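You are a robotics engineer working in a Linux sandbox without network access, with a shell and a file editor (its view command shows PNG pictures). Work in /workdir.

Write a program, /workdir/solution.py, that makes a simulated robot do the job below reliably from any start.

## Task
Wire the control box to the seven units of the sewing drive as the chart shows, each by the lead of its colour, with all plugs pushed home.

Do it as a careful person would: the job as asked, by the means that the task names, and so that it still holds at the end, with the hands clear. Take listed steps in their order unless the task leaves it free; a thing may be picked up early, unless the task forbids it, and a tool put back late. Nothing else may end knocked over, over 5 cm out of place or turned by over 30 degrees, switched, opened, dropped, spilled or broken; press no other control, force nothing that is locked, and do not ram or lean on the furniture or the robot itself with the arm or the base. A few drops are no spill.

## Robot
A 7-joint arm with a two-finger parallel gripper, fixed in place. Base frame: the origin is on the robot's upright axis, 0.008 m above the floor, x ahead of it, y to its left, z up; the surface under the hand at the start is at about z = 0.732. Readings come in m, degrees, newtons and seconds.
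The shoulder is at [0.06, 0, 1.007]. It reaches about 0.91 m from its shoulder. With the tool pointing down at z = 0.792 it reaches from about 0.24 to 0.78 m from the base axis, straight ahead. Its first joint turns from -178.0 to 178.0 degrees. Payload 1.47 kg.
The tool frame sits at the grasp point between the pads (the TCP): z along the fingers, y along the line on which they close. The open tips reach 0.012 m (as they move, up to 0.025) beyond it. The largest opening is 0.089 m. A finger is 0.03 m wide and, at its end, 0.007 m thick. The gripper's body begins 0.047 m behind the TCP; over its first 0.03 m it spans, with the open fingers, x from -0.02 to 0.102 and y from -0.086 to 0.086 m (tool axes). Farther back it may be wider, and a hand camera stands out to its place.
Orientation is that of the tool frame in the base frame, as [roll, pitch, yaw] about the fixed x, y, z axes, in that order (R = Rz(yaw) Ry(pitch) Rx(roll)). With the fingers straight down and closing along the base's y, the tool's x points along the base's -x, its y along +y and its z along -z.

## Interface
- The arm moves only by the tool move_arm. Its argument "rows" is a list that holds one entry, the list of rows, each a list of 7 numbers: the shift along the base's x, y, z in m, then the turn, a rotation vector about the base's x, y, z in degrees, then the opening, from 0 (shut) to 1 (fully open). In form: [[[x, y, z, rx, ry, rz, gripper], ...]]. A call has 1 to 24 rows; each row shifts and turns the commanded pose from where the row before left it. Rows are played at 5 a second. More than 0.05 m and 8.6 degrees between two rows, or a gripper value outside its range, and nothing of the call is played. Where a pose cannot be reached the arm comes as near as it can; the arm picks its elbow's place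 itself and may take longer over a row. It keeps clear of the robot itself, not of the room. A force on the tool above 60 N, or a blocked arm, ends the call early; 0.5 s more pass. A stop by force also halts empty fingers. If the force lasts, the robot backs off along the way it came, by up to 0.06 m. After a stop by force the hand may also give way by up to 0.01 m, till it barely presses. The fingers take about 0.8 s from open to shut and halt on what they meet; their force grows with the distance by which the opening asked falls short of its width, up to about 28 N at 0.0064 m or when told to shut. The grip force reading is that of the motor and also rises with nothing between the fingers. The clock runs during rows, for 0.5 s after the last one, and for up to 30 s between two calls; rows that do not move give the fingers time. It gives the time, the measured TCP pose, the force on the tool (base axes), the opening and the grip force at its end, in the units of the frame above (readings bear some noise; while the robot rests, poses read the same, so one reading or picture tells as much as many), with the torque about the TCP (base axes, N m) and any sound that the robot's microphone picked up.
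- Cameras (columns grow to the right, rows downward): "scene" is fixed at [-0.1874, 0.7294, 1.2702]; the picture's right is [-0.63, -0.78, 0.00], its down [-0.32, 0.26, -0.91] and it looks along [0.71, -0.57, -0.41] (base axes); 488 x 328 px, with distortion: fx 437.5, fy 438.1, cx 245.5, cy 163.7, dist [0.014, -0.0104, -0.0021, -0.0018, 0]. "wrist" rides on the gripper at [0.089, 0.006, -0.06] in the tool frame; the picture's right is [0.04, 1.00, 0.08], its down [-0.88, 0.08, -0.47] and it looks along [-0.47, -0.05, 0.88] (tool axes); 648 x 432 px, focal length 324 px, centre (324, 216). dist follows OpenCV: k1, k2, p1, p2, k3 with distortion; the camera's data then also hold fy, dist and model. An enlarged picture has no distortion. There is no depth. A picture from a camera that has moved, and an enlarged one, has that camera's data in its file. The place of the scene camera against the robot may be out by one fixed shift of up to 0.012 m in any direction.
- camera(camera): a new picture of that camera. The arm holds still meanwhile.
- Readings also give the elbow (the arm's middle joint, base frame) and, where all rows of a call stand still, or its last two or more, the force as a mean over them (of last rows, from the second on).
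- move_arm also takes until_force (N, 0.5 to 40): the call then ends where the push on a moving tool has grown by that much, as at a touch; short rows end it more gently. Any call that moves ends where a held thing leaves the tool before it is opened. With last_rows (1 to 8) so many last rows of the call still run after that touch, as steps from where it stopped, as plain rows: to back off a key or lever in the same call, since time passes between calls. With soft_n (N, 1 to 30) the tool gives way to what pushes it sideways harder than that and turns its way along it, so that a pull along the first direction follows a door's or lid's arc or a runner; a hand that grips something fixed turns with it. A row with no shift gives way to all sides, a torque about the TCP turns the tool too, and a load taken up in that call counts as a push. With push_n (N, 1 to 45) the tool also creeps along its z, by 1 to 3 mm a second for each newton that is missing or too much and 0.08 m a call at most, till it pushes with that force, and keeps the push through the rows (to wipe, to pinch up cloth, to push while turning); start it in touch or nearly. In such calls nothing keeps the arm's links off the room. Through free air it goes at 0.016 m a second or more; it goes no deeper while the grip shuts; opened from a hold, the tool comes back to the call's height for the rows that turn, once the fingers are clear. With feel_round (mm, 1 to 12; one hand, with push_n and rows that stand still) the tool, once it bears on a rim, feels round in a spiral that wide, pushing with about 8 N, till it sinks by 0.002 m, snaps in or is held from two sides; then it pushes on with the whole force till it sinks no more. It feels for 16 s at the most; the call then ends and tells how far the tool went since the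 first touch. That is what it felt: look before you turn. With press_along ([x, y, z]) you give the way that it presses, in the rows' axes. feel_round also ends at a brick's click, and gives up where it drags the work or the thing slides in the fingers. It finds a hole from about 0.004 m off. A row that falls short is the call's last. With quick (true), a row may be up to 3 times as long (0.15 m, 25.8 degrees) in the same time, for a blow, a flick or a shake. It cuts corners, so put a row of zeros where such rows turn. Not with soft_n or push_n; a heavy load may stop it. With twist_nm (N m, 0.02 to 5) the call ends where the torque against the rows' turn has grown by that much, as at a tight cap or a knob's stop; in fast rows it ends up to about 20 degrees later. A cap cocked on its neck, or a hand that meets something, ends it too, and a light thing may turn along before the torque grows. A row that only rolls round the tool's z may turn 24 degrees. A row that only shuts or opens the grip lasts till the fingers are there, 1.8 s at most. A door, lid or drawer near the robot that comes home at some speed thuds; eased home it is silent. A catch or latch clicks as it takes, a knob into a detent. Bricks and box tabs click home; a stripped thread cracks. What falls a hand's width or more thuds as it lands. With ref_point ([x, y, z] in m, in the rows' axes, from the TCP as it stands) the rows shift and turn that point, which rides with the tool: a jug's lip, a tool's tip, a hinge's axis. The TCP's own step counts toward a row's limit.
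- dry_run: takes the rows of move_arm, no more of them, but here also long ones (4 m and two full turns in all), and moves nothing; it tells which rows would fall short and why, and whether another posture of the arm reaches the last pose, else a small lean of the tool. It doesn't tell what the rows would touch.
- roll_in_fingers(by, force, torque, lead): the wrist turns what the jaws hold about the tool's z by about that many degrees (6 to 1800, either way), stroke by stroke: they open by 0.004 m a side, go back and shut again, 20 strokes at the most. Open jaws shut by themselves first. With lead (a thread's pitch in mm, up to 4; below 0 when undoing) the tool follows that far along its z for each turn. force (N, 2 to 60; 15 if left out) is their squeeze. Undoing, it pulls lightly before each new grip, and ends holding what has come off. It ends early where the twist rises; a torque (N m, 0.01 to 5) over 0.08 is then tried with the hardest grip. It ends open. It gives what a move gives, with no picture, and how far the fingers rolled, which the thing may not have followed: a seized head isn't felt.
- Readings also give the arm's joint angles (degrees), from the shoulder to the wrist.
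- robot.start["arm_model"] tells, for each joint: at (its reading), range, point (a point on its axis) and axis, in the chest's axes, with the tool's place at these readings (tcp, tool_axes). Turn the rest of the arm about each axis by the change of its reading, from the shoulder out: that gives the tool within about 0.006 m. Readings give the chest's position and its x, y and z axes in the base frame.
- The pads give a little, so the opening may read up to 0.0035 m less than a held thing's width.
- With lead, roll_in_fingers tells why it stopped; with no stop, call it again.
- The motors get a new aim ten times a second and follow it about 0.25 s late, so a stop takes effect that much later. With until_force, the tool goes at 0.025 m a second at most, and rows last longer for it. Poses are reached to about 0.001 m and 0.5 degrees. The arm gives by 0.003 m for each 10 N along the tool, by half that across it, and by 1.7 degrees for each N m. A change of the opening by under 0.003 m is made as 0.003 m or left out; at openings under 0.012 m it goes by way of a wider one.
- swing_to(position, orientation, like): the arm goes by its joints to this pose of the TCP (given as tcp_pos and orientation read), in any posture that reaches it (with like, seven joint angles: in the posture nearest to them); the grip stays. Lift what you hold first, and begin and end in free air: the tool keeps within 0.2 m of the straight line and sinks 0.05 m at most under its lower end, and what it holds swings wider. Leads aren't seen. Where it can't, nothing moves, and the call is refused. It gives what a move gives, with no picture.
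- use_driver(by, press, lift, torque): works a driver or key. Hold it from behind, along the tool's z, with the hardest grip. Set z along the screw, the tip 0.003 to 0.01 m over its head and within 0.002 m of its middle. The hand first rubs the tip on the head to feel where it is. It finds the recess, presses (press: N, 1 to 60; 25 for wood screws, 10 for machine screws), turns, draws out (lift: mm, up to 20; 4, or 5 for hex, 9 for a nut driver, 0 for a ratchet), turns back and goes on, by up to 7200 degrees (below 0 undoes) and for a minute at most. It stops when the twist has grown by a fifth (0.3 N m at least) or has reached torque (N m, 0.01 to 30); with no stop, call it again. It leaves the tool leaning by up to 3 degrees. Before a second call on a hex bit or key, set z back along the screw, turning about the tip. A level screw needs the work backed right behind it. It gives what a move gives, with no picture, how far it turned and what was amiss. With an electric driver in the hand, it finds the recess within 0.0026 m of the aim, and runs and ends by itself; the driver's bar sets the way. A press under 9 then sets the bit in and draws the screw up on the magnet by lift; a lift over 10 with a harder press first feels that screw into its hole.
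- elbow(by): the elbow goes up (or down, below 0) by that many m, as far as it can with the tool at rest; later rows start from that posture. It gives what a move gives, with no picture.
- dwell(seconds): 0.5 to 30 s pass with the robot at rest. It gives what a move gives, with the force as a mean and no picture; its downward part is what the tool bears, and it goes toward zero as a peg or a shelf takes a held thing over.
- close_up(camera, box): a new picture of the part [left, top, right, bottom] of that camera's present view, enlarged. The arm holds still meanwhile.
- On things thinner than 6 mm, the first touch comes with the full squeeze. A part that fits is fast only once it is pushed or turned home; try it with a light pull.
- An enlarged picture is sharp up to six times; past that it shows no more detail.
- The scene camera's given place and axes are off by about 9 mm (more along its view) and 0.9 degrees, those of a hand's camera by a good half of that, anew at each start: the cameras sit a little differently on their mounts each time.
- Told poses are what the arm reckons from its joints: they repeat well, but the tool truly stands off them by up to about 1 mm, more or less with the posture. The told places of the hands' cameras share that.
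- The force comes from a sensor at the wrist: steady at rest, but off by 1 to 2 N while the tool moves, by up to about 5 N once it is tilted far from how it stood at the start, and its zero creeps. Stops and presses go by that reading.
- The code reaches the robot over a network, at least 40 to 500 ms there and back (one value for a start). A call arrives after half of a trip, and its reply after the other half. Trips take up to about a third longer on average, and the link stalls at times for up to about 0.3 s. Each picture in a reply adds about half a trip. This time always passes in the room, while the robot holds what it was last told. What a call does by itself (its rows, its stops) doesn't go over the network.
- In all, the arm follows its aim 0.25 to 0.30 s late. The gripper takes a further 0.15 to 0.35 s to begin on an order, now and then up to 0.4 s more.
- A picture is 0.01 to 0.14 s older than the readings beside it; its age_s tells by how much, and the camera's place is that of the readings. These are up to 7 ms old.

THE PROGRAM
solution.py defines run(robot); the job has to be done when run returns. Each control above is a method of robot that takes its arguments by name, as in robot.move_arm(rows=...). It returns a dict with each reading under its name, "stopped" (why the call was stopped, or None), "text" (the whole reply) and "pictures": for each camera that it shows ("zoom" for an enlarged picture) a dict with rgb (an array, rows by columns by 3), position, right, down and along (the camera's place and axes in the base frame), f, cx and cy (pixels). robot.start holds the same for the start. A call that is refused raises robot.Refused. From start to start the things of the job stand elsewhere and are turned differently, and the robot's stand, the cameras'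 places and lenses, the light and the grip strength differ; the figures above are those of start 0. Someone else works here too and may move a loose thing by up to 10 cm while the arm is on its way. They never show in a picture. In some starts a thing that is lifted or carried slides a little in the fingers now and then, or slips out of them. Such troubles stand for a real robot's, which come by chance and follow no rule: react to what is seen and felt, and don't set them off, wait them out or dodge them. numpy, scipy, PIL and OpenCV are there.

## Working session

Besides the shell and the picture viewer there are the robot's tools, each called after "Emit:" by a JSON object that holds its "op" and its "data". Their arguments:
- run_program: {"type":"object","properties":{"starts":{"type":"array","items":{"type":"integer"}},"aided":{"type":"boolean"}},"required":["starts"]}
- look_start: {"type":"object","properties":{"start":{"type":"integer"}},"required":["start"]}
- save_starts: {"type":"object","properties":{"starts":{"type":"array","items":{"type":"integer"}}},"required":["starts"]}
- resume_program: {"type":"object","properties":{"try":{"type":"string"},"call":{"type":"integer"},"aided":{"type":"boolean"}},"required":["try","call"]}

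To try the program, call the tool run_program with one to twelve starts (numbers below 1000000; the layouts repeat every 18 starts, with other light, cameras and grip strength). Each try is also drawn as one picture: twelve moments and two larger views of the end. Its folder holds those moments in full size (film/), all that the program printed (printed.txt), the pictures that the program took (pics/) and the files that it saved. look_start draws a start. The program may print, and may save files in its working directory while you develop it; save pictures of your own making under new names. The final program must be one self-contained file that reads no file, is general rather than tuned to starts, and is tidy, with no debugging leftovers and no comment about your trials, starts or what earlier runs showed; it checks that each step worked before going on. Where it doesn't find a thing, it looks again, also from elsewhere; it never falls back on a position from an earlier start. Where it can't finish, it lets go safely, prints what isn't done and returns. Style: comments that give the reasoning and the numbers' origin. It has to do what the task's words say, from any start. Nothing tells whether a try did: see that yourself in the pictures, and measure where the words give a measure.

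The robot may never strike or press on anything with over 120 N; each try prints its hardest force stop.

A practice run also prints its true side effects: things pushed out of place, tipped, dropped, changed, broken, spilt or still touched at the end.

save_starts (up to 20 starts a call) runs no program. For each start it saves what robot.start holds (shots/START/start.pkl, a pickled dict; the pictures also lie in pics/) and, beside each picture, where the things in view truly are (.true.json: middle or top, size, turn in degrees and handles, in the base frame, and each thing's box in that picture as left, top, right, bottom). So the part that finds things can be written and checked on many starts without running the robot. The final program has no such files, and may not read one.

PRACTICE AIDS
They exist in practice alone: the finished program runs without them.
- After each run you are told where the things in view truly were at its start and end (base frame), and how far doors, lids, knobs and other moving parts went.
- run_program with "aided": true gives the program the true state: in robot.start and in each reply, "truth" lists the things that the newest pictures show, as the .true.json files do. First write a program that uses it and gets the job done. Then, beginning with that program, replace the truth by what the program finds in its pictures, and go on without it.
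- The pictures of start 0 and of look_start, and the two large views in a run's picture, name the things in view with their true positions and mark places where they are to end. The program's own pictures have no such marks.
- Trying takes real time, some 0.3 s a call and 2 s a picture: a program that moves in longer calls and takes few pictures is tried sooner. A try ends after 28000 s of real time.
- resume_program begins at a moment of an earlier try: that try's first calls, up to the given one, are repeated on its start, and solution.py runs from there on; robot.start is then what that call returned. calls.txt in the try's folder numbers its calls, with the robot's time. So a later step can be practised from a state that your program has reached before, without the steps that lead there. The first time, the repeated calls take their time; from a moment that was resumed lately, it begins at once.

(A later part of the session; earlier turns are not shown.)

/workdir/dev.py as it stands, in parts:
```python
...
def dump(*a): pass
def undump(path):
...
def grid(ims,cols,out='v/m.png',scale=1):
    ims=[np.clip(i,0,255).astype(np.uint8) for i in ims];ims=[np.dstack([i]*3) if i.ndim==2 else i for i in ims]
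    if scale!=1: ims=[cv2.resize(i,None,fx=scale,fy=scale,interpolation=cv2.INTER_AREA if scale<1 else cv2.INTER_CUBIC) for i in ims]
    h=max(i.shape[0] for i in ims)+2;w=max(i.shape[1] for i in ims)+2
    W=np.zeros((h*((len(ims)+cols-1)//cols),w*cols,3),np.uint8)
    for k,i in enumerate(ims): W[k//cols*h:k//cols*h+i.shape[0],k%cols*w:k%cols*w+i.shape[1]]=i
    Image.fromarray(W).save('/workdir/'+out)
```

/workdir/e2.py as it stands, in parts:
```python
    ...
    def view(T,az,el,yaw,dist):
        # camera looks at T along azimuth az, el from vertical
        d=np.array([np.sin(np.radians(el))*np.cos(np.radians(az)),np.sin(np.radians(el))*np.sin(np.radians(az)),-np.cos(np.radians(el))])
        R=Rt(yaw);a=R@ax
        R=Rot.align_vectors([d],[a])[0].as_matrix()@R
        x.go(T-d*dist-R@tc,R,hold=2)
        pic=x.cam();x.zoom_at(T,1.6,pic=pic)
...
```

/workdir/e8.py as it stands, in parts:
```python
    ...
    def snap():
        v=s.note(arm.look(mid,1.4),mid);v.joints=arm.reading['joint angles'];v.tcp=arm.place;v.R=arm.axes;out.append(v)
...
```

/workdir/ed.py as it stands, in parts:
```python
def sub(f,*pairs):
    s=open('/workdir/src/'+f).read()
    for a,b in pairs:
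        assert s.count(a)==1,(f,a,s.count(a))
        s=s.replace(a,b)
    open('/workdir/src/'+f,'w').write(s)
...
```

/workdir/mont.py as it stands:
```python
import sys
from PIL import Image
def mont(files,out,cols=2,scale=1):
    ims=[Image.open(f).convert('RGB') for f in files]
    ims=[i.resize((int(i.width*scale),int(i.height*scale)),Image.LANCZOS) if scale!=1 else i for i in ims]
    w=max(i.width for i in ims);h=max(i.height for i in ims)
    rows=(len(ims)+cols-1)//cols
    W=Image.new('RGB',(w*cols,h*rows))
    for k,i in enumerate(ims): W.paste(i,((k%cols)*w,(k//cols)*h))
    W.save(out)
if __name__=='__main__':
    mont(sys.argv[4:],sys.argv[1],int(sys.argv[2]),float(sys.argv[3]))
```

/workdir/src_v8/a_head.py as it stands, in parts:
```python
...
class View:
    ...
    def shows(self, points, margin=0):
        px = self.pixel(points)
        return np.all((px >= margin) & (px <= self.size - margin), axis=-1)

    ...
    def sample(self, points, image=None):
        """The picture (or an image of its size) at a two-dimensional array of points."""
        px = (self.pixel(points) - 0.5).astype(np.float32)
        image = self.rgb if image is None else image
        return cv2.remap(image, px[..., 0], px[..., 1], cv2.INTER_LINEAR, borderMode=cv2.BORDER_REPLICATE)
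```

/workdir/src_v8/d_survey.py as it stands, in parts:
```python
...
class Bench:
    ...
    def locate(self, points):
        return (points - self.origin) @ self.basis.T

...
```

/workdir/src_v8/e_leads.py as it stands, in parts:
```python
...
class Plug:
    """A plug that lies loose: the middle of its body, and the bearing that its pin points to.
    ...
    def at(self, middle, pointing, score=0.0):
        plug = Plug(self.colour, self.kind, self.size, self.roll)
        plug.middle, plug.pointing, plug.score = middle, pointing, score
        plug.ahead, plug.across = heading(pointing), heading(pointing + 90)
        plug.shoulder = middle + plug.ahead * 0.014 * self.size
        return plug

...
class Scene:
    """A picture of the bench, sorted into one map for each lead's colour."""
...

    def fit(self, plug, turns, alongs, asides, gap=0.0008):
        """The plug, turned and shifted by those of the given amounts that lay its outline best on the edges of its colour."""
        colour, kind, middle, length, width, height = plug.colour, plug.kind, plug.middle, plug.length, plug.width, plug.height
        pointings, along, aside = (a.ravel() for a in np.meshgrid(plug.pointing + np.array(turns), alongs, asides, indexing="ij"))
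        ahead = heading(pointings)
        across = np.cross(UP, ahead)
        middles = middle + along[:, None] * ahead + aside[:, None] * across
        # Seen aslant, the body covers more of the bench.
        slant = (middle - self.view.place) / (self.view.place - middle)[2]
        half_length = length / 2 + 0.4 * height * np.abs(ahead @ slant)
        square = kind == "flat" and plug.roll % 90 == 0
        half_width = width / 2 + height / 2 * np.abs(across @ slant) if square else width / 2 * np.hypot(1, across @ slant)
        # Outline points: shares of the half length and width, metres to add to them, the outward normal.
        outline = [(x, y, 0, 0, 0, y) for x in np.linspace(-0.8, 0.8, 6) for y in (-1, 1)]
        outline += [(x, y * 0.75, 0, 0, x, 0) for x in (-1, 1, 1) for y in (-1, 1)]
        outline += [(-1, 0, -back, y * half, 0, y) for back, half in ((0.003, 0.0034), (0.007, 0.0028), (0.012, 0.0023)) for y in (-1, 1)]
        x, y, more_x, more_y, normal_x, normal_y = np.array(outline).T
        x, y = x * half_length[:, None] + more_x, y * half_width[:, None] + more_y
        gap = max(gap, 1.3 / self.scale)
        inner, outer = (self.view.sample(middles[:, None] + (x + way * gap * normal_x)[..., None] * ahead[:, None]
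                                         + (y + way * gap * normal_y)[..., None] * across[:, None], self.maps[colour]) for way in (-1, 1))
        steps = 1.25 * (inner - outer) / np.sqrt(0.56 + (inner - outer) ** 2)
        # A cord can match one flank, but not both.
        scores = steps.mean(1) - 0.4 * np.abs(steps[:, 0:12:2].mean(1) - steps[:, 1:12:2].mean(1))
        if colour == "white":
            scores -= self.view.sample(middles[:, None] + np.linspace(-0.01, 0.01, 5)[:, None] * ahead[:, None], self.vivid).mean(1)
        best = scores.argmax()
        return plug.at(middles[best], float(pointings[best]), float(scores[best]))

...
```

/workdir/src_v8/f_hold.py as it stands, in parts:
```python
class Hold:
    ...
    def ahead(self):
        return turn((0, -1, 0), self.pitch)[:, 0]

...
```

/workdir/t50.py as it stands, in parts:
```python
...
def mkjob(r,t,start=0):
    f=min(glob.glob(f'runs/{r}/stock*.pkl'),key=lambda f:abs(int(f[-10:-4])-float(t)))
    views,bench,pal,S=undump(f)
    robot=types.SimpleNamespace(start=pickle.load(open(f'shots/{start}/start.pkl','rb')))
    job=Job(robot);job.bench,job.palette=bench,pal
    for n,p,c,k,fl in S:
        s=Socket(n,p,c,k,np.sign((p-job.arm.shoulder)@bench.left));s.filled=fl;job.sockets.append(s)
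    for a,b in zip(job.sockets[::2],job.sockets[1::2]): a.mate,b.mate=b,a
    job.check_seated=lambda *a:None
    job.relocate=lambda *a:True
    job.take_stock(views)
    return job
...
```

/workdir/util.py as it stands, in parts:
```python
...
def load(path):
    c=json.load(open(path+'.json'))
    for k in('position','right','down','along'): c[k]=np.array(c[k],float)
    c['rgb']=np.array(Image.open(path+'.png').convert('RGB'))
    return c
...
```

```bash
cd /workdir && awk '/=====/{p=($0~/port 4 red/ && $0!~/unit/)} p' runs/045_start97/log.txt | grep "^=====\|^profile\|^held\|RESULT\|REAR\|RESEAT\|heard" | cut -c1-420; cat pic.py
```

```text
===== 457.5 port 4 red
held red [-0.16, 0.0, 0.0] 0.5 0.6792 0.0
profile 11.4:-0(-0,0) 10.0:0(-0,0) 8.5:2(-1,-0) 7.6:4(-0,1) 7.5:4(-0,0) 7.4:4(-0,0) 7.2:7(-1,1) [0.9, 7.2, -0.2]
profile -0.5:8(-1,2) -1.3:10(-1,1) [-1.1, -1.3, -0.2]
profile 5.5:11(-1,1) 4.9:13(-0,2) 4.7:15(-1,2) 4.4:17(-0,3) 4.0:19(-1,2) 3.3:20(-0,1) 2.8:22(-0,2) 2.3:24(-1,2) 2.0:25(-0,1) 1.6:26(-1,0) 0.9:28(-0,1) 0.0:30(-1,1) -0.1:32(-1,1) -0.5:34(-1,1) -0.6:35(-1,1) -0.8:36(-1,1) [-0.1, -0.8, -2.1]
REAR PUSH
profile 2.9:0(-1,0) 1.9:0(-0,0) 0.4:-0(-1,1) 0.0:2(-1,1) -0.0:4(-0,1) -0.2:6(-1,2) -0.1:4(-1,1) [-1.4, -0.1, 1.8]
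    mv 540.7 [0.5819, 0.1792, 0.8061] [179.7, -5.0, 4.0] F [-26.9, -1.4, 0.7] M [-0.03, 0.58, 0.02] w 0.0 [27, 25, -8, 114, 3, 37, 14]   {'heard': 'snap'}
profile 0.3:9(-0,3) 0.2:10(0,3) 0.0:14(-1,3) -0.1:15(-0,2) -0.1:17(-1,3) -0.3:21(-1,4) -0.4:22(-1,3) -0.5:24(-0,2) -0.7:27(-0,3) -2.0:27(-0,2)S -2.9:29(-0,4)S -2.9:31(0,4)S -3.0:34(-1,4)S [-0.0, -3.0, 6.4]
RESULT port 4 red True
===== 562.6 port 4 red
RESEAT 0.0116 [-0.34, -0.13, 0.21]
REAR PUSH
profile 6.3:0(0,0) 4.0:0(1,-0) 3.1:-0(0,0) 1.1:1(-0,0) 0.7:3(-0,0) 0.9:5(-0,0) 0.9:5(-0,0) 0.9:5(-0,0) [0.9, 0.9, -0.9]
profile 0.8:6(-1,0) 0.8:12(-1,2) 0.7:14(-1,3) 0.6:15(-1,3) 0.5:16(-0,2) -0.9:16(-1,1) -2.1:17(-1,1) -2.1:20(-0,2) -2.2:24(-1,2) -2.3:25(-1,2) -2.4:27(-1,2) -2.6:30(-1,2) -2.8:32(-1,2) -2.9:34(-1,2) -3.0:35(-0,1) -3.1:36(-1,2) [0.0, -3.1, -1.2]
===== 1367.6 port 4 red
RESEAT 0.0116 [0.2, 0.03, 0.22]
    mv 1377.7 [0.5669, 0.1788, 0.8008] [-180.0, -7.1, 3.7] F [-0.3, -0.3, 0.3] M [0.02, -0.03, 0.03] w 0.0116 [20, 22, 0, 119, -4, 32, 19] {'until_force': 20}  {'heard': 'pop'}
held red [5.48, -0.13, -0.5] 23.0 0.3913 0.0
===== 1406.6 port 4 red
held red [0.16, 0.21, -1.0] 0.5 0.6865 0.0
profile 11.7:2(-0,-0) 11.5:3(0,-0) 10.9:4(-1,-1) 8.4:2(-0,-1) 8.0:4(-0,0) 7.7:5(0,1) 7.6:5(-1,-0) [0.0, 7.6, -1.1]
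profile -0.6:9(-1,2) -1.6:9(-1,2) [-0.0, -1.6, 0.3]
profile 5.9:11(-0,2) 5.6:13(-0,2) 5.3:14(0,2) 4.8:17(-1,2) 4.4:19(-0,2) 3.7:21(-1,2) 3.6:21(-0,1) 2.7:24(-1,2) 2.7:25(-1,1) 2.3:29(-1,3) 1.7:30(-1,2) 1.6:30(-1,1) 0.7:33(-1,2) 0.6:34(-1,2) 0.3:35(-1,1) [0.3, 0.3, -0.1]
REAR PUSH
profile 3.2:-1(-0,0) 1.3:0(-0,1) 0.3:0(0,0) 0.1:3(-1,1) 0.1:4(-0,1) -0.0:5(-0,0) [-0.2, -0.0, 2.4]
profile 0.4:7(-0,1) 0.2:12(-1,3) 0.1:14(-1,2) 0.1:15(1,1) -0.0:19(-1,3) -0.1:20(0,3) -0.2:22(-0,2) -0.4:25(-0,3) -0.5:28(-1,4) -0.6:28(-0,2) -0.7:33(-1,4) -0.8:34(-1,3) -1.3:34(-1,2) -1.4:34(-0,1) [0.7, -1.4, 3.8]
RESULT port 4 red False
===== 1591.0 port 4 red
RESEAT 0.0112 [-0.28, -0.05, 0.2]
held red [2.4, 0.17, -1.0] -2.0 0.6937 0.0
profile 11.8:0(0,-0) 9.7:0(0,-0) 8.3:2(1,0) 7.7:3(0,-0) 7.3:4(0,1) 7.2:5(1,0) 7.2:7(-1,1) [0.7, 7.2, -0.6]
profile -0.2:10(-0,2) -0.3:11(-1,2) -0.4:15(-1,4) -2.2:10(-0,-0) [-0.6, -2.2, 0.9]
    mv 1634.8 [0.6008, 0.1809, 0.8031] [179.5, -2.0, 4.0] F [-36.4, -4.4, 2.2] M [0.01, 0.59, 0.06] w 0.0112 [18, 30, 1, 105, -2, 43, 16]   {'heard': 'snap'}
profile 5.0:12(-0,1) 4.1:14(-1,1) 3.8:16(-1,1) 3.5:18(-1,2) 3.3:19(-0,1) 2.4:22(-1,3) 2.3:23(-0,2) 1.9:26(-1,3) 1.7:27(-0,1) 0.4:28(-1,1) 0.3:32(-1,3) 0.2:33(-1,2) 0.1:34(-0,2) -0.1:36(-1,2)S [0.1, -0.1, 1.3]
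RESULT port 4 red True
#!/usr/bin/env python3
"""pic.py RUN t0-t1[,t0-t1...] [cols scale]: montage of the program's pictures between robot times; z suffix = zooms only"""
import sys,glob,os
from mont import mont
run=glob.glob('/workdir/runs/'+sys.argv[1])[0]
calls=[l.split() for l in open(run+'/calls.txt')]
cs=[c for c in calls if len(c)>3 and c[3] in('camera','close_up')]
fs=sorted(glob.glob(run+'/pics/*.png'),key=lambda f:int(os.path.basename(f).split('_')[0]))
fs=[f for f in fs if not os.path.basename(f).startswith('000_')]
cs=cs[-len(fs):];fs=fs[-len(cs):];sel=[]
for r in sys.argv[2].split(','):
    z=r.endswith('z');t0,t1=map(float,r.rstrip('z').split('-'))
    sel+=[(c,f) for c,f in zip(cs,fs) if t0<=float(c[1])<=t1 and (not z or 'zoom' in f)]
print([(c[0],c[1]) for c,f in sel])
mont([f for c,f in sel],'/workdir/v/m.png',int(sys.argv[3]) if len(sys.argv)>3 else 3,float(sys.argv[4]) if len(sys.argv)>4 else .62)
```

View /workdir/runs/045_start97/film.png

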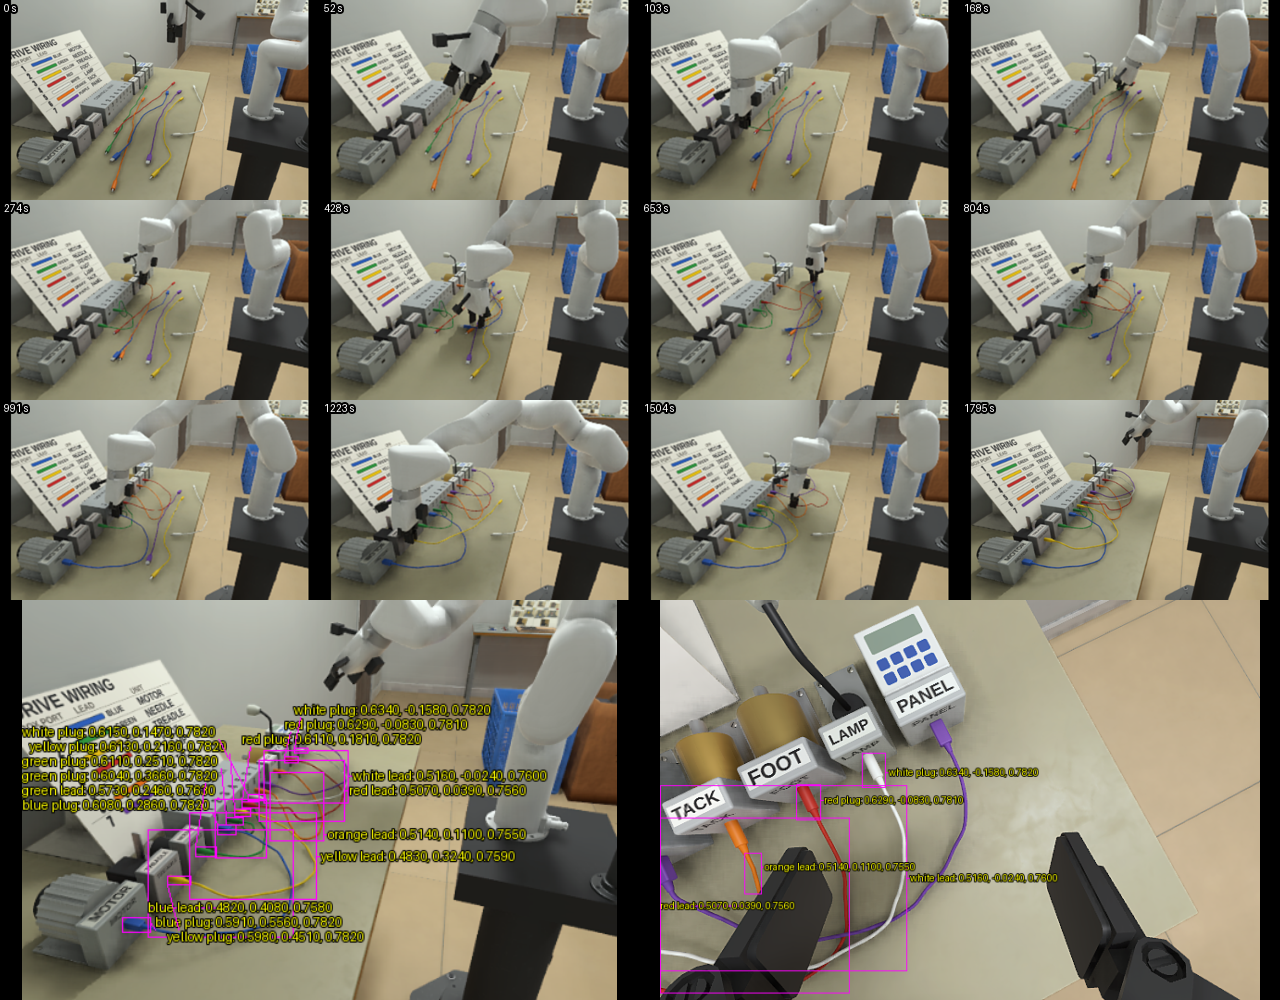

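```bash
cd /workdir && cat > ports.py <<'EOF'
exec(open('dev.py').read())
# ports.py RUN t... : the box's ports enlarged, from the middle overview
r=sys.argv[1];ims=[]
for t in sys.argv[2:]:
    f=min(glob.glob(f'runs/{r}/stock*.pkl'),key=lambda f:abs(int(f[-10:-4])-float(t)))
    views,bench,pal,S=undump(f)
    L,O=np.meshgrid(np.arange(.125,-.125,-.00035),np.arange(-.02,.07,.00035))
    im=views[1].sample(bench.at(L,O,0*L+bench.socket_height)).copy()
    cv2.putText(im,f[-10:-4],(5,15),0,.5,(255,255,255));ims.append(im)
grid(ims,2)
EOF
python3 ports.py 045_start97 562 624 1247 1367 1591 1795
```

```text
(no output)
```

View /workdir/v/m.png

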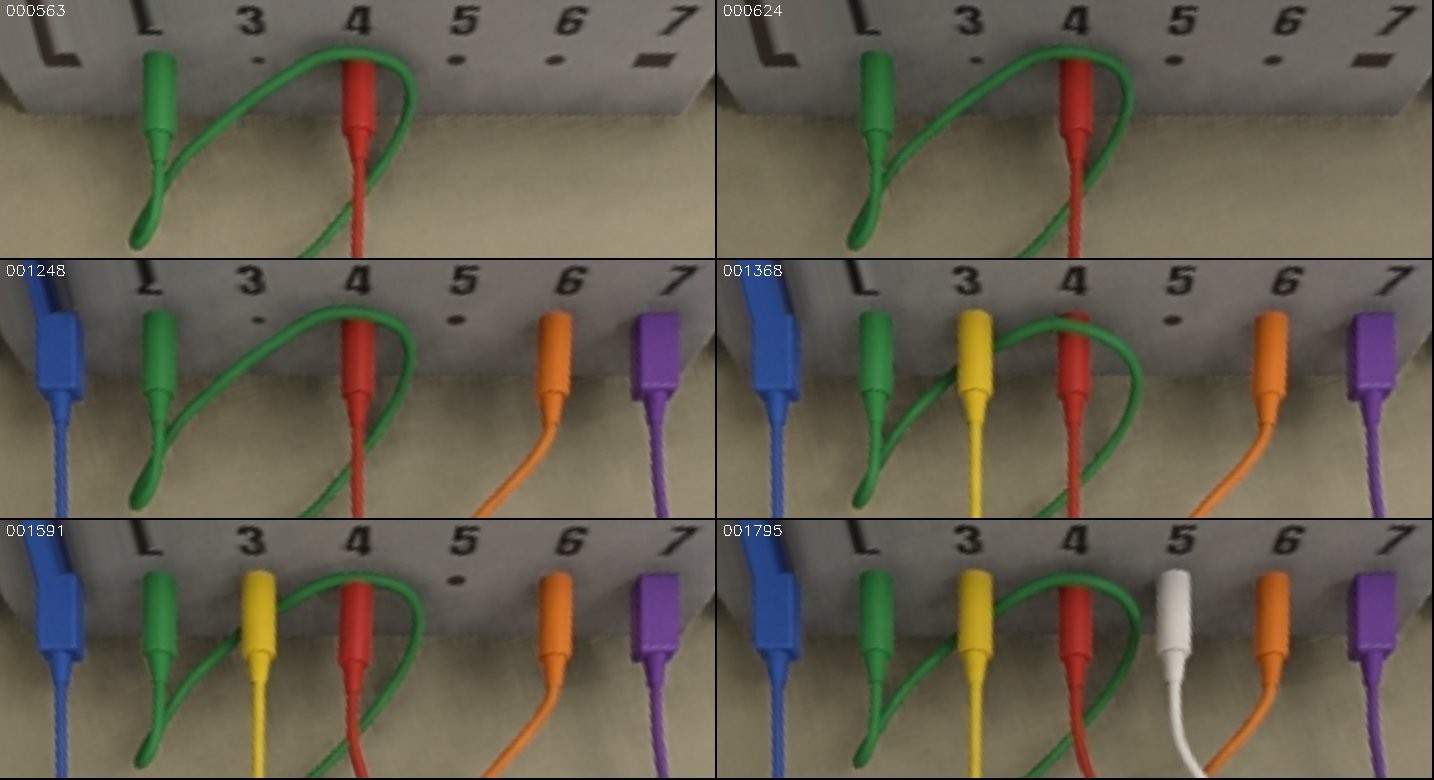

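```bash
cd /workdir
cat > /tmp/e.py <<'EOF'
from ed import *
sub('e_leads.py',
('''    def fit(self, plug, turns, alongs, asides, gap=0.0008):
        """The plug, turned and shifted by those of the given amounts that lay its outline best on the edges of its colour."""
''','''    def fit(self, plug, turns, alongs, asides, gap=0.0008, overlaid=False):
        """The plug, turned and shifted by those of the given amounts that lay its outline best on the edges of its colour.

        With `overlaid`, other leads within the outline are taken to lie over it.
        """
'''),
('''        inner, outer = (self.view.sample(middles[:, None] + (x + way * gap * normal_x)[..., None] * ahead[:, None]
                                         + (y + way * gap * normal_y)[..., None] * across[:, None], self.maps[colour]) for way in (-1, 1))
''','''        own = self.maps[colour]
        within = np.maximum(own, np.clip(np.maximum(self.vivid, self.maps["white"]), 0, 1)) if overlaid else own
        inner, outer = (self.view.sample(middles[:, None] + (x + way * gap * normal_x)[..., None] * ahead[:, None]
                                         + (y + way * gap * normal_y)[..., None] * across[:, None], image) for way, image in ((-1, within), (1, own)))
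'''))
EOF
python3 -c "import sys;sys.path.insert(0,'.');exec(open('/tmp/e.py').read())"
cat > t51.py <<'EOF'
exec(open('dev.py').read())
rows=[]
fs=[sorted(glob.glob(r+'/stock*.pkl'))[-1] for r in sorted(glob.glob('runs/04[45]_*')+glob.glob('runs/037_*'))]+[f for f in sorted(glob.glob('runs/045_start97/stock*.pkl')) if int(f[-10:-4]) in (563,1248,1368,1591)]
for f in fs:
    views,bench,pal,S=undump(f)
    scenes=[Scene(v,bench,pal) for v in views]
    for n,p,c,k,fl in S:
        if not fl and not (n=='port 4' and '1591' in f): continue
        home=Plug(c,k,bench.size).at(p-bench.inward*.014*bench.size,bench.facing)
        for i,sc in enumerate(scenes):
            if sc.view.shows(p,5):
                a,b=(sc.fit(home,(-2,0,2),np.arange(-.012,.0031,.0005),np.linspace(-.002,.002,9),overlaid=o) for o in (0,1))
                rows.append((f[5:],n,c,i,*(bench.locate(sc.view.place)-bench.locate(p)),a.score,(a.middle-home.middle)@home.ahead*1e3,b.score,(b.middle-home.middle)@home.ahead*1e3))
pickle.dump(rows,open('/tmp/rows.pkl','wb'))
EOF
time python3 t51.py; python3 - <<'EOF'
import pickle,numpy as np,collections
R=pickle.load(open('/tmp/rows.pkl','rb'))
for r in R:
    if '97' in r[0][:12] and r[1]=='port 4': print(r[:4],np.round(r[4:],2))
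R=[r for r in R if not('97' in r[0][:12] and r[1]=='port 4')]
for c in 'blue purple green yellow red white orange'.split():
  for near in (1,0):
    A=np.array([r[4:] for r in R if r[2]==c and (abs(r[4])<.17)==near])
    if len(A):print(c,near,len(A),'plain',A[:,4].mean().round(2),A[:,4].std().round(2),A[:,4].min().round(1),'lenient',A[:,6].mean().round(2),A[:,6].std().round(2),A[:,6].min().round(1),A[:,6].max().round(1))
EOF
```

```text
('045_start97/stock001795.pkl', 'port 4', 'red', 1) [ 0.01  0.18  0.33  0.9  -6.    0.93 -3.  ]
('045_start97/stock001795.pkl', 'port 4', 'red', 2) [ 0.33  0.18  0.33  0.77 -7.5   0.89 -1.  ]
('045_start97/stock001248.pkl', 'port 4', 'red', 0) [ 0.33  0.18  0.33  0.78 -5.    0.88  0.02]
('045_start97/stock001248.pkl', 'port 4', 'red', 1) [ 0.01  0.18  0.33  0.92 -4.5   0.94 -1.5 ]
('045_start97/stock001591.pkl', 'port 4', 'red', 1) [ 0.    0.18  0.33  0.93 -4.98  0.96 -3.48]
('045_start97/stock001591.pkl', 'port 4', 'red', 2) [ 0.33  0.18  0.33  0.67 -6.93  0.79 -2.93]
blue 1 53 plain 1.12 0.5 -0.0 lenient 1.16 0.49 -0.0 2.0
blue 0 41 plain 0.68 1.19 -4.4 lenient 1.17 2.11 -9.9 3.1
purple 1 45 plain 0.98 0.69 -0.5 lenient 0.76 0.81 -0.5 3.0
purple 0 38 plain 0.4 0.75 -1.4 lenient 1.05 0.77 -1.0 3.0
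green 1 71 plain 0.04 0.57 -1.0 lenient 0.5 1.06 -1.0 3.0
green 0 44 plain -0.48 1.26 -7.5 lenient 0.9 1.26 -1.5 3.0
yellow 1 68 plain -0.2 0.58 -1.5 lenient -0.2 0.58 -1.5 1.5
yellow 0 32 plain -1.08 0.87 -3.0 lenient -0.89 0.99 -3.0 1.5
red 1 69 plain -0.19 0.6 -1.5 lenient -0.17 0.61 -1.5 1.5
red 0 42 plain -0.25 0.85 -2.5 lenient 0.3 1.68 -7.4 2.5
white 1 68 plain 0.53 0.62 -1.0 lenient 0.46 0.67 -1.0 3.0
white 0 17 plain -1.38 2.59 -7.4 lenient -1.25 1.96 -6.9 0.4
orange 1 81 plain -0.86 0.83 -3.5 lenient -0.8 0.79 -3.5 1.1
orange 0 57 plain -0.97 0.82 -4.0 lenient -0.66 0.86 -2.5 1.5
real	0m16.884s
user	0m16.204s
sys	0m0.572s
```

```bash
cd /workdir && cat > t52.py <<'EOF'
exec(open('dev.py').read())
R=pickle.load(open('/tmp/rows.pkl','rb'))
sel=[r for r in R if abs(r[4])<.17 and (r[-1]<-1.8 or r[-1]>2.6)]
ims=[]
for r in sel[:24]:
    views,bench,pal,S=undump('runs/'+r[0]);p=[s[1] for s in S if s[0]==r[1]][0]
    sc=Scene(views[r[3]],bench,pal)
    L,O=np.meshgrid(np.arange(.018,-.018,-.0003),np.arange(-.012,.055,.0003))
    P=p+L[...,None]*bench.left-O[...,None]*bench.inward
    im=sc.view.sample(P).copy()
    m=np.dstack([sc.view.sample(P,np.clip(x,0,1).astype(np.float32))*255 for x in (sc.maps[r[2]],sc.vivid,sc.maps['white'])])
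    im=np.hstack([im,m]).astype(np.uint8).copy()
    for o in (0,.028*bench.size): im[int((o+.012)/.0003),::4]=255
    cv2.putText(im,f"{r[0][:12]} {r[1][0]}{r[1][-1]} {r[-3]:.1f} {r[-1]:.1f}",(2,215),0,.42,(255,255,255));ims.append(im)
print(len(sel));grid(ims,6)
EOF
python3 t52.py
```

```text
16
```

View /workdir/v/m.png

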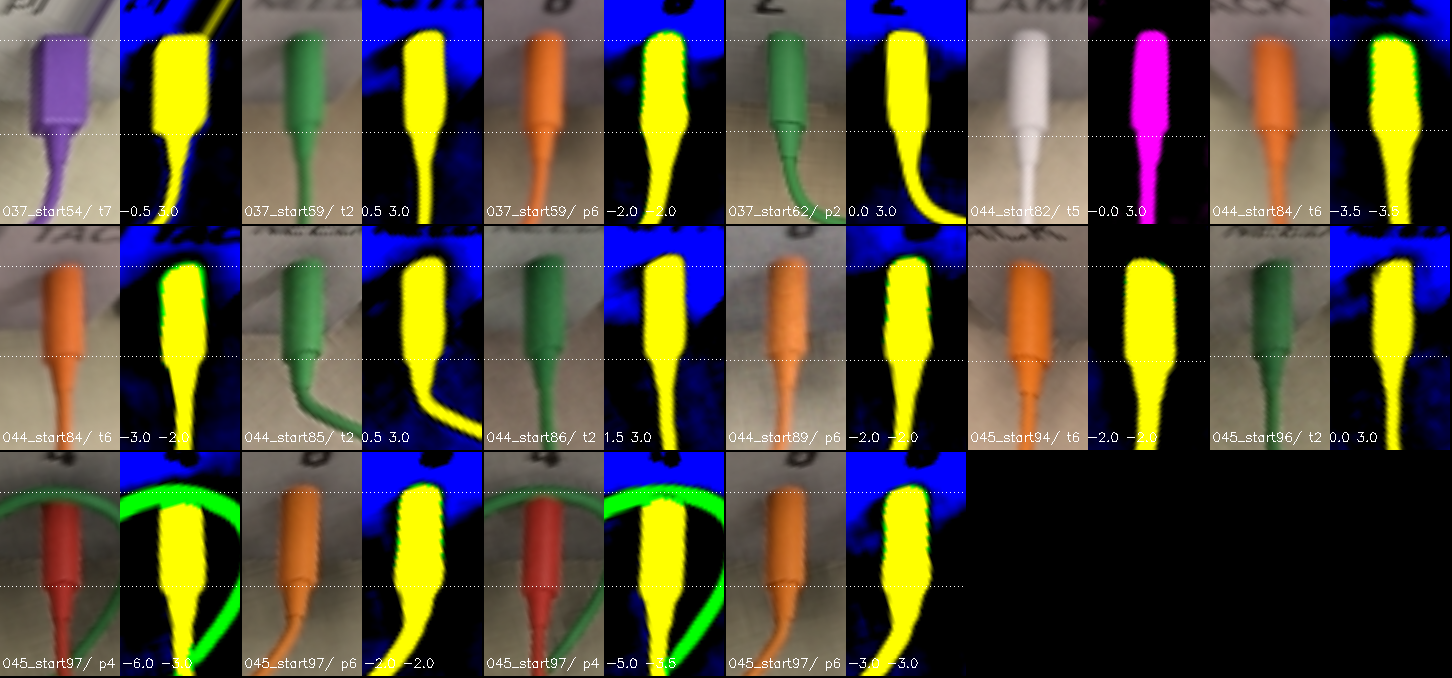

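```bash
cd /workdir && for f in runs/0{21,22,25,34,37,44,45}_*/log.txt; do grep -H "'pop\|pop'\|UNSEATED\|^RESEAT" $f | sed 's/runs.//; s/.log.txt//; s/\[[^]]*\]//g' | cut -c1-150; done; cat runs/04[45]*/log.txt runs/03[47]*/log.txt | grep -o "'heard': '[^']*'" | sort | uniq -c
```

```text
022_start0:RESEAT 0.0112 
022_start10:RESEAT 0.0121 
022_start11:RESEAT 0.0107 
022_start13:RESEAT 0.0112 
022_start14:RESEAT 0.0118 
022_start15:RESEAT 0.0112 
022_start16:RESEAT 0.0113 
022_start17:RESEAT 0.0116 
022_start5:RESEAT 0.0112 
022_start6:RESEAT 0.0112 
022_start9:RESEAT 0.0116 
022_start9:RESEAT 0.0116 
025_start25:UNSEATED port 4
025_start25:RESEAT 0.0116 
025_start25:    mv 575.8   F  M  w 0.0116  {'until_force': 20}  {'heard': 'pop'}
025_start25:UNSEATED port 4
025_start25:RESEAT 0.0116 
025_start25:    mv 638.5   F  M  w 0.0116  {'until_force': 20}  {'heard': 'pop'}
025_start25:UNSEATED port 4
025_start25:RESEAT 0.0116 
025_start25:    mv 728.5   F  M  w 0.0116  {'until_force': 20}  {'heard': 'pop'}
025_start25:UNSEATED port 4
025_start25:RESEAT 0.0116 
025_start25:    mv 788.9   F  M  w 0.0112  {'until_force': 20}  {'heard': 'pop'}
025_start25:UNSEATED port 4
025_start25:RESEAT 0.0112 
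025_start25:    mv 851.5   F  M  w 0.0112  {'until_force': 20}  {'heard': 'pop'}
025_start25:UNSEATED port 4
025_start25:RESEAT 0.0116 
025_start25:    mv 912.2   F  M  w 0.0112  {'until_force': 20}  {'heard': 'pop'}
025_start25:UNSEATED port 4
025_start25:RESEAT 0.0116 
025_start25:    mv 975.0   F  M  w 0.0116  {'until_force': 20}  {'heard': 'pop'}
025_start25:UNSEATED port 4
025_start25:RESEAT 0.0112 
025_start25:    mv 1106.9   F  M  w 0.0112  {'until_force': 20}  {'heard': 'pop'}
025_start25:UNSEATED port 4
025_start25:RESEAT 0.0116 
025_start25:    mv 1564.6   F  M  w 0.0116  {'until_force': 20}  {'heard': 'pop'}
025_start25:UNSEATED port 4
025_start25:RESEAT 0.0116 
025_start25:    mv 1621.7   F  M  w 0.0112  {'until_force': 20}  {'heard': 'pop'}
025_start25:UNSEATED port 4
025_start25:RESEAT 0.0112 
025_start25:    mv 1684.3   F  M  w 0.0112  {'until_force': 20}  {'heard': 'pop'}
025_start25:UNSEATED port 4
025_start25:RESEAT 0.0116 
025_start25:    mv 1744.0   F  M  w 0.0116  {'until_force': 20}  {'heard': 'pop'}
025_start25:UNSEATED port 4
025_start25:RESEAT 0.0116 
025_start25:    mv 1802.4   F  M  w 0.0116  {'until_force': 20}  {'heard': 'pop'}
025_start25:UNSEATED port 4
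025_start25:RESEAT 0.0116 
025_start25:    mv 1859.5   F  M  w 0.0116  {'until_force': 20}  {'heard': 'pop'}
025_start25:UNSEATED port 4
025_start25:RESEAT 0.0116 
025_start25:    mv 1918.9   F  M  w 0.0112  {'until_force': 20}  {'heard': 'pop'}
025_start25:UNSEATED port 4
025_start25:RESEAT 0.0116 
025_start25:    mv 1978.5   F  M  w 0.0116  {'until_force': 20}  {'heard': 'pop'}
025_start25:UNSEATED port 4
025_start25:RESEAT 0.0112 
025_start25:    mv 2036.9   F  M  w 0.0112  {'until_force': 20}  {'heard': 'pop'}
025_start25:UNSEATED port 4
025_start25:RESEAT 0.0116 
025_start25:    mv 2096.8   F  M  w 0.0116  {'until_force': 20}  {'heard': 'pop'}
025_start25:UNSEATED port 4
025_start25:RESEAT 0.0116 
025_start25:    mv 2158.3   F  M  w 0.0116  {'until_force': 20}  {'heard': 'pop'}
025_start25:UNSEATED port 4
025_start25:RESEAT 0.0116 
025_start25:    mv 2458.8   F  M  w 0.0116  {'until_force': 20}  {'heard': 'pop'}
025_start25:UNSEATED port 4
034_start43:RESEAT 0.0116 
037_start55:RESEAT 0.0113 
037_start59:RESEAT 0.0 
037_start59:RESEAT 0.0 
037_start59:RESEAT 0.0 
037_start59:RESEAT 0.0 
037_start59:RESEAT 0.0 
037_start65:RESEAT 0.0108 
037_start66:    mv 800.0   F  M  w 0.006  {'until_force': 10}  {'heard': 'pop'}
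037_start66:UNSEATED the unit for port 6
044_start79:RESEAT 0.0116 
044_start79:UNSEATED port 4
044_start79:RESEAT 0.0116 
044_start79:    mv 839.8   F  M  w 0.0116  {'until_force': 20}  {'heard': 'pop'}
045_start105:RESEAT 0.0104 
045_start105:UNSEATED port 6
045_start105:RESEAT 0.0108 
045_start105:UNSEATED port 6
045_start105:RESEAT 0.0 
045_start97:UNSEATED port 4
045_start97:RESEAT 0.0116 
045_start97:UNSEATED port 4
045_start97:RESEAT 0.0116 
045_start97:    mv 1377.7   F  M  w 0.0116  {'until_force': 20}  {'heard': 'pop'}
045_start97:RESEAT 0.0112 
045_start98:RESEAT 0.0112 
      3 'heard': 'pop'
    672 'heard': 'snap'
      1 'heard': 'thud'
      1 'heard': 'thud, thud'
```

```bash
cd /workdir && awk '/=====/{p=($0~/port 6 orange/ && $0!~/unit/)} p' runs/045_start105/log.txt | grep "^=====\|^profile\|^held\|RESULT\|REAR\|RESEAT\|heard\|^close\|^take\|^by " | cut -c1-330;  grep "^seated.* port 6 orange\|^=====\|thud" runs/045_start105/log.txt | grep -v "seated.*unit" | cut -c1-150; grep -l thud runs/04[45]*/log.txt runs/03[47]*/log.txt
```

```text
===== 149.2 port 6 orange
close orange [([0.241, 0.0417, 0.006], 75, 0.95, 0)]
take 7 -16 0.0 height 0.0001 width 0.0108 wanted 0.0112
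held orange [-0.2, -0.25, -0.5] -1.0 0.7323 0.0
profile 10.7:0(0,-0) 9.6:1(0,-0) 8.4:3(0,-0) 8.1:4(-0,1) 7.6:6(0,0) 7.6:6(-0,0) [0.2, 7.6, -0.4]
profile -0.2:6(-0,1) -0.9:9(-0,2) -1.4:10(-0,1) [0.4, -1.4, 0.0]
REAR PUSH
profile 6.3:-0(-0,0) 5.0:-0(-0,0) 3.2:0(-0,0) 1.4:0(-0,0) -0.0:0(-0,0) -1.3:0(0,0) -2.8:0(0,0) -4.8:0(-1,0) [1.6, -4.8, 2.9]
profile -6.2:1(-0,1) [1.3, -6.2, 3.3]
RESULT port 6 orange False
===== 226.7 port 6 orange
RESEAT 0.0104 [0.1, 0.02, -0.2]
REAR PUSH
profile 6.5:-1(-1,0) 5.0:-0(-1,-0) 2.0:-1(-1,-0) 1.3:-1(-1,-0) 0.2:-0(-1,-0) -1.1:-0(-1,-0) -3.2:-0(-1,-0) -4.3:-1(-1,0) [-1.7, -4.3, 2.2]
profile -6.0:-0(-1,0) [-1.5, -6.0, 2.3]
===== 271.3 port 6 orange
RESEAT 0.0108 [-0.41, 0.11, -0.07]
REAR PUSH
profile 6.3:-0(-0,-0) 4.4:-1(-0,0) 2.3:0(-0,0) 1.3:0(-0,0) -0.3:0(-0,-0) -1.5:0(-0,-0) -3.0:-0(-0,-0) -4.7:-0(-0,-0) [0.2, -4.7, -0.3]
profile -5.9:0(-0,0) [0.4, -5.9, -0.1]
===== 313.0 port 6 orange
RESEAT 0.0 [-0.25, -0.47, 0.18]
===== 336.0 port 6 orange
close orange [([-0.0644, 0.0222, 0.006], 6, 0.58, 0)]
take 7 0 0.0 height 0.0008 width 0.0112 wanted 0.0112
held orange [3.48, 0.45, -1.5] 27.5 0.3474 0.0
===== 551.4 port 6 orange
close orange [([-0.0265, 0.0207, 0.006], -28, 0.96, 0)]
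take 7 8 0.0 height 0.0005 width 0.0112 wanted 0.0112
held orange [-0.36, 0.21, -0.5] -1.0 0.7238 0.0
profile 10.4:-0(-0,0) 9.4:0(0,0) 8.8:2(0,0) 8.0:3(-0,-1) 7.5:6(-0,2) 7.5:5(1,0) 7.4:7(-0,1) [0.3, 7.4, -1.0]
profile 0.0:7(1,-0) -1.0:10(-0,2) [0.6, -1.0, 0.5]
    mv 590.9 [0.5405, 0.0487, 0.813] [-179.9, -4.3, 1.9] F [-17.0, -0.6, -0.1] M [-0.01, 0.28, -0.01] w 0.0112 [1, 14, 5, 129, -2, 33, 6]   {'heard': 'snap', 'stops so far': '1, the hardest at 60 N'}
profile 6.2:11(-0,2) 5.6:13(1,2) 5.1:15(-0,2) 4.8:16(-0,2) 4.1:19(0,3) 2.1:16(0,-0) 0.9:16(0,0)S 0.4:19(-0,1)S 0.3:21(0,1)S -0.1:23(-0,2)S [0.7, -0.1, -0.4]
RESULT port 6 orange True
seatedno port 6 orange [(0.0, -12.1), (0.0, -12.1)]
===== 55.1 the unit for port 6 orange
seatedno port 6 orange [(0.0, -12.1), (0.0, -12.1)]
===== 149.2 port 6 orange
seatedno port 6 orange [(0.58, -6.9), (0.97, -5.5)]
===== 226.7 port 6 orange
seated port 6 orange [(0.3, 3.1), (0.96, -7.0)]
seated port 6 orange [(0.3, 3.1), (0.96, -7.0), (0.94, -6.5)]
===== 271.3 port 6 orange
seated port 6 orange [(0.17, -8.6), (0.94, -9.5)]
seated port 6 orange [(0.17, -8.6), (0.94, -9.5), (0.94, -8.5)]
===== 313.0 port 6 orange
seatedno port 6 orange [(0.12, -8.9), (0.92, -9.5)]
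===== 336.0 port 6 orange
seatedno port 6 orange [(0.0, -12.1), (0.0, -12.1)]
===== 378.6 the unit for port 2 green
seatedno port 6 orange [(0.0, -12.1), (0.0, -12.1)]
===== 477.0 port 2 green
seatedno port 6 orange [(0.0, -12.1), (0.08, 3.1)]
===== 551.4 port 6 orange
seated port 6 orange [(0.92, -0.5), (0.95, -0.5)]
===== 612.1 the unit for port 4 red
seated port 6 orange [(0.91, -1.0), (0.96, -0.5)]
===== 708.0 port 4 red
seated port 6 orange [(0.96, 0.0), (0.9, -1.0)]
===== 773.0 the unit for port 1 blue
seated port 6 orange [(0.97, -0.5), (0.89, -0.5)]
===== 843.5 port 1 blue
seated port 6 orange [(0.96, 0.5), (0.92, -1.0)]
===== 1003.1 port 1 blue
seated port 6 orange [(0.97, -0.0), (0.9, -1.0)]
===== 1090.1 port 5 white
seated port 6 orange [(0.89, -1.0), (0.96, -0.0)]
===== 1160.9 the unit for port 5 white
seated port 6 orange [(0.88, -1.0), (0.96, -0.5)]
===== 1238.4 the unit for port 3 yellow
seated port 6 orange [(0.97, -0.0), (0.89, -1.0)]
===== 1309.9 port 3 yellow
seated port 6 orange [(0.97, -0.5), (0.88, -1.5)]
===== 1409.5 the unit for port 7 purple
seated port 6 orange [(0.86, -0.5), (0.97, -1.0)]
===== 1478.2 port 7 purple
seated port 6 orange [(0.84, -1.5), (0.83, -2.5)]
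runs/044_start78/log.txt
runs/037_start60/log.txt
```

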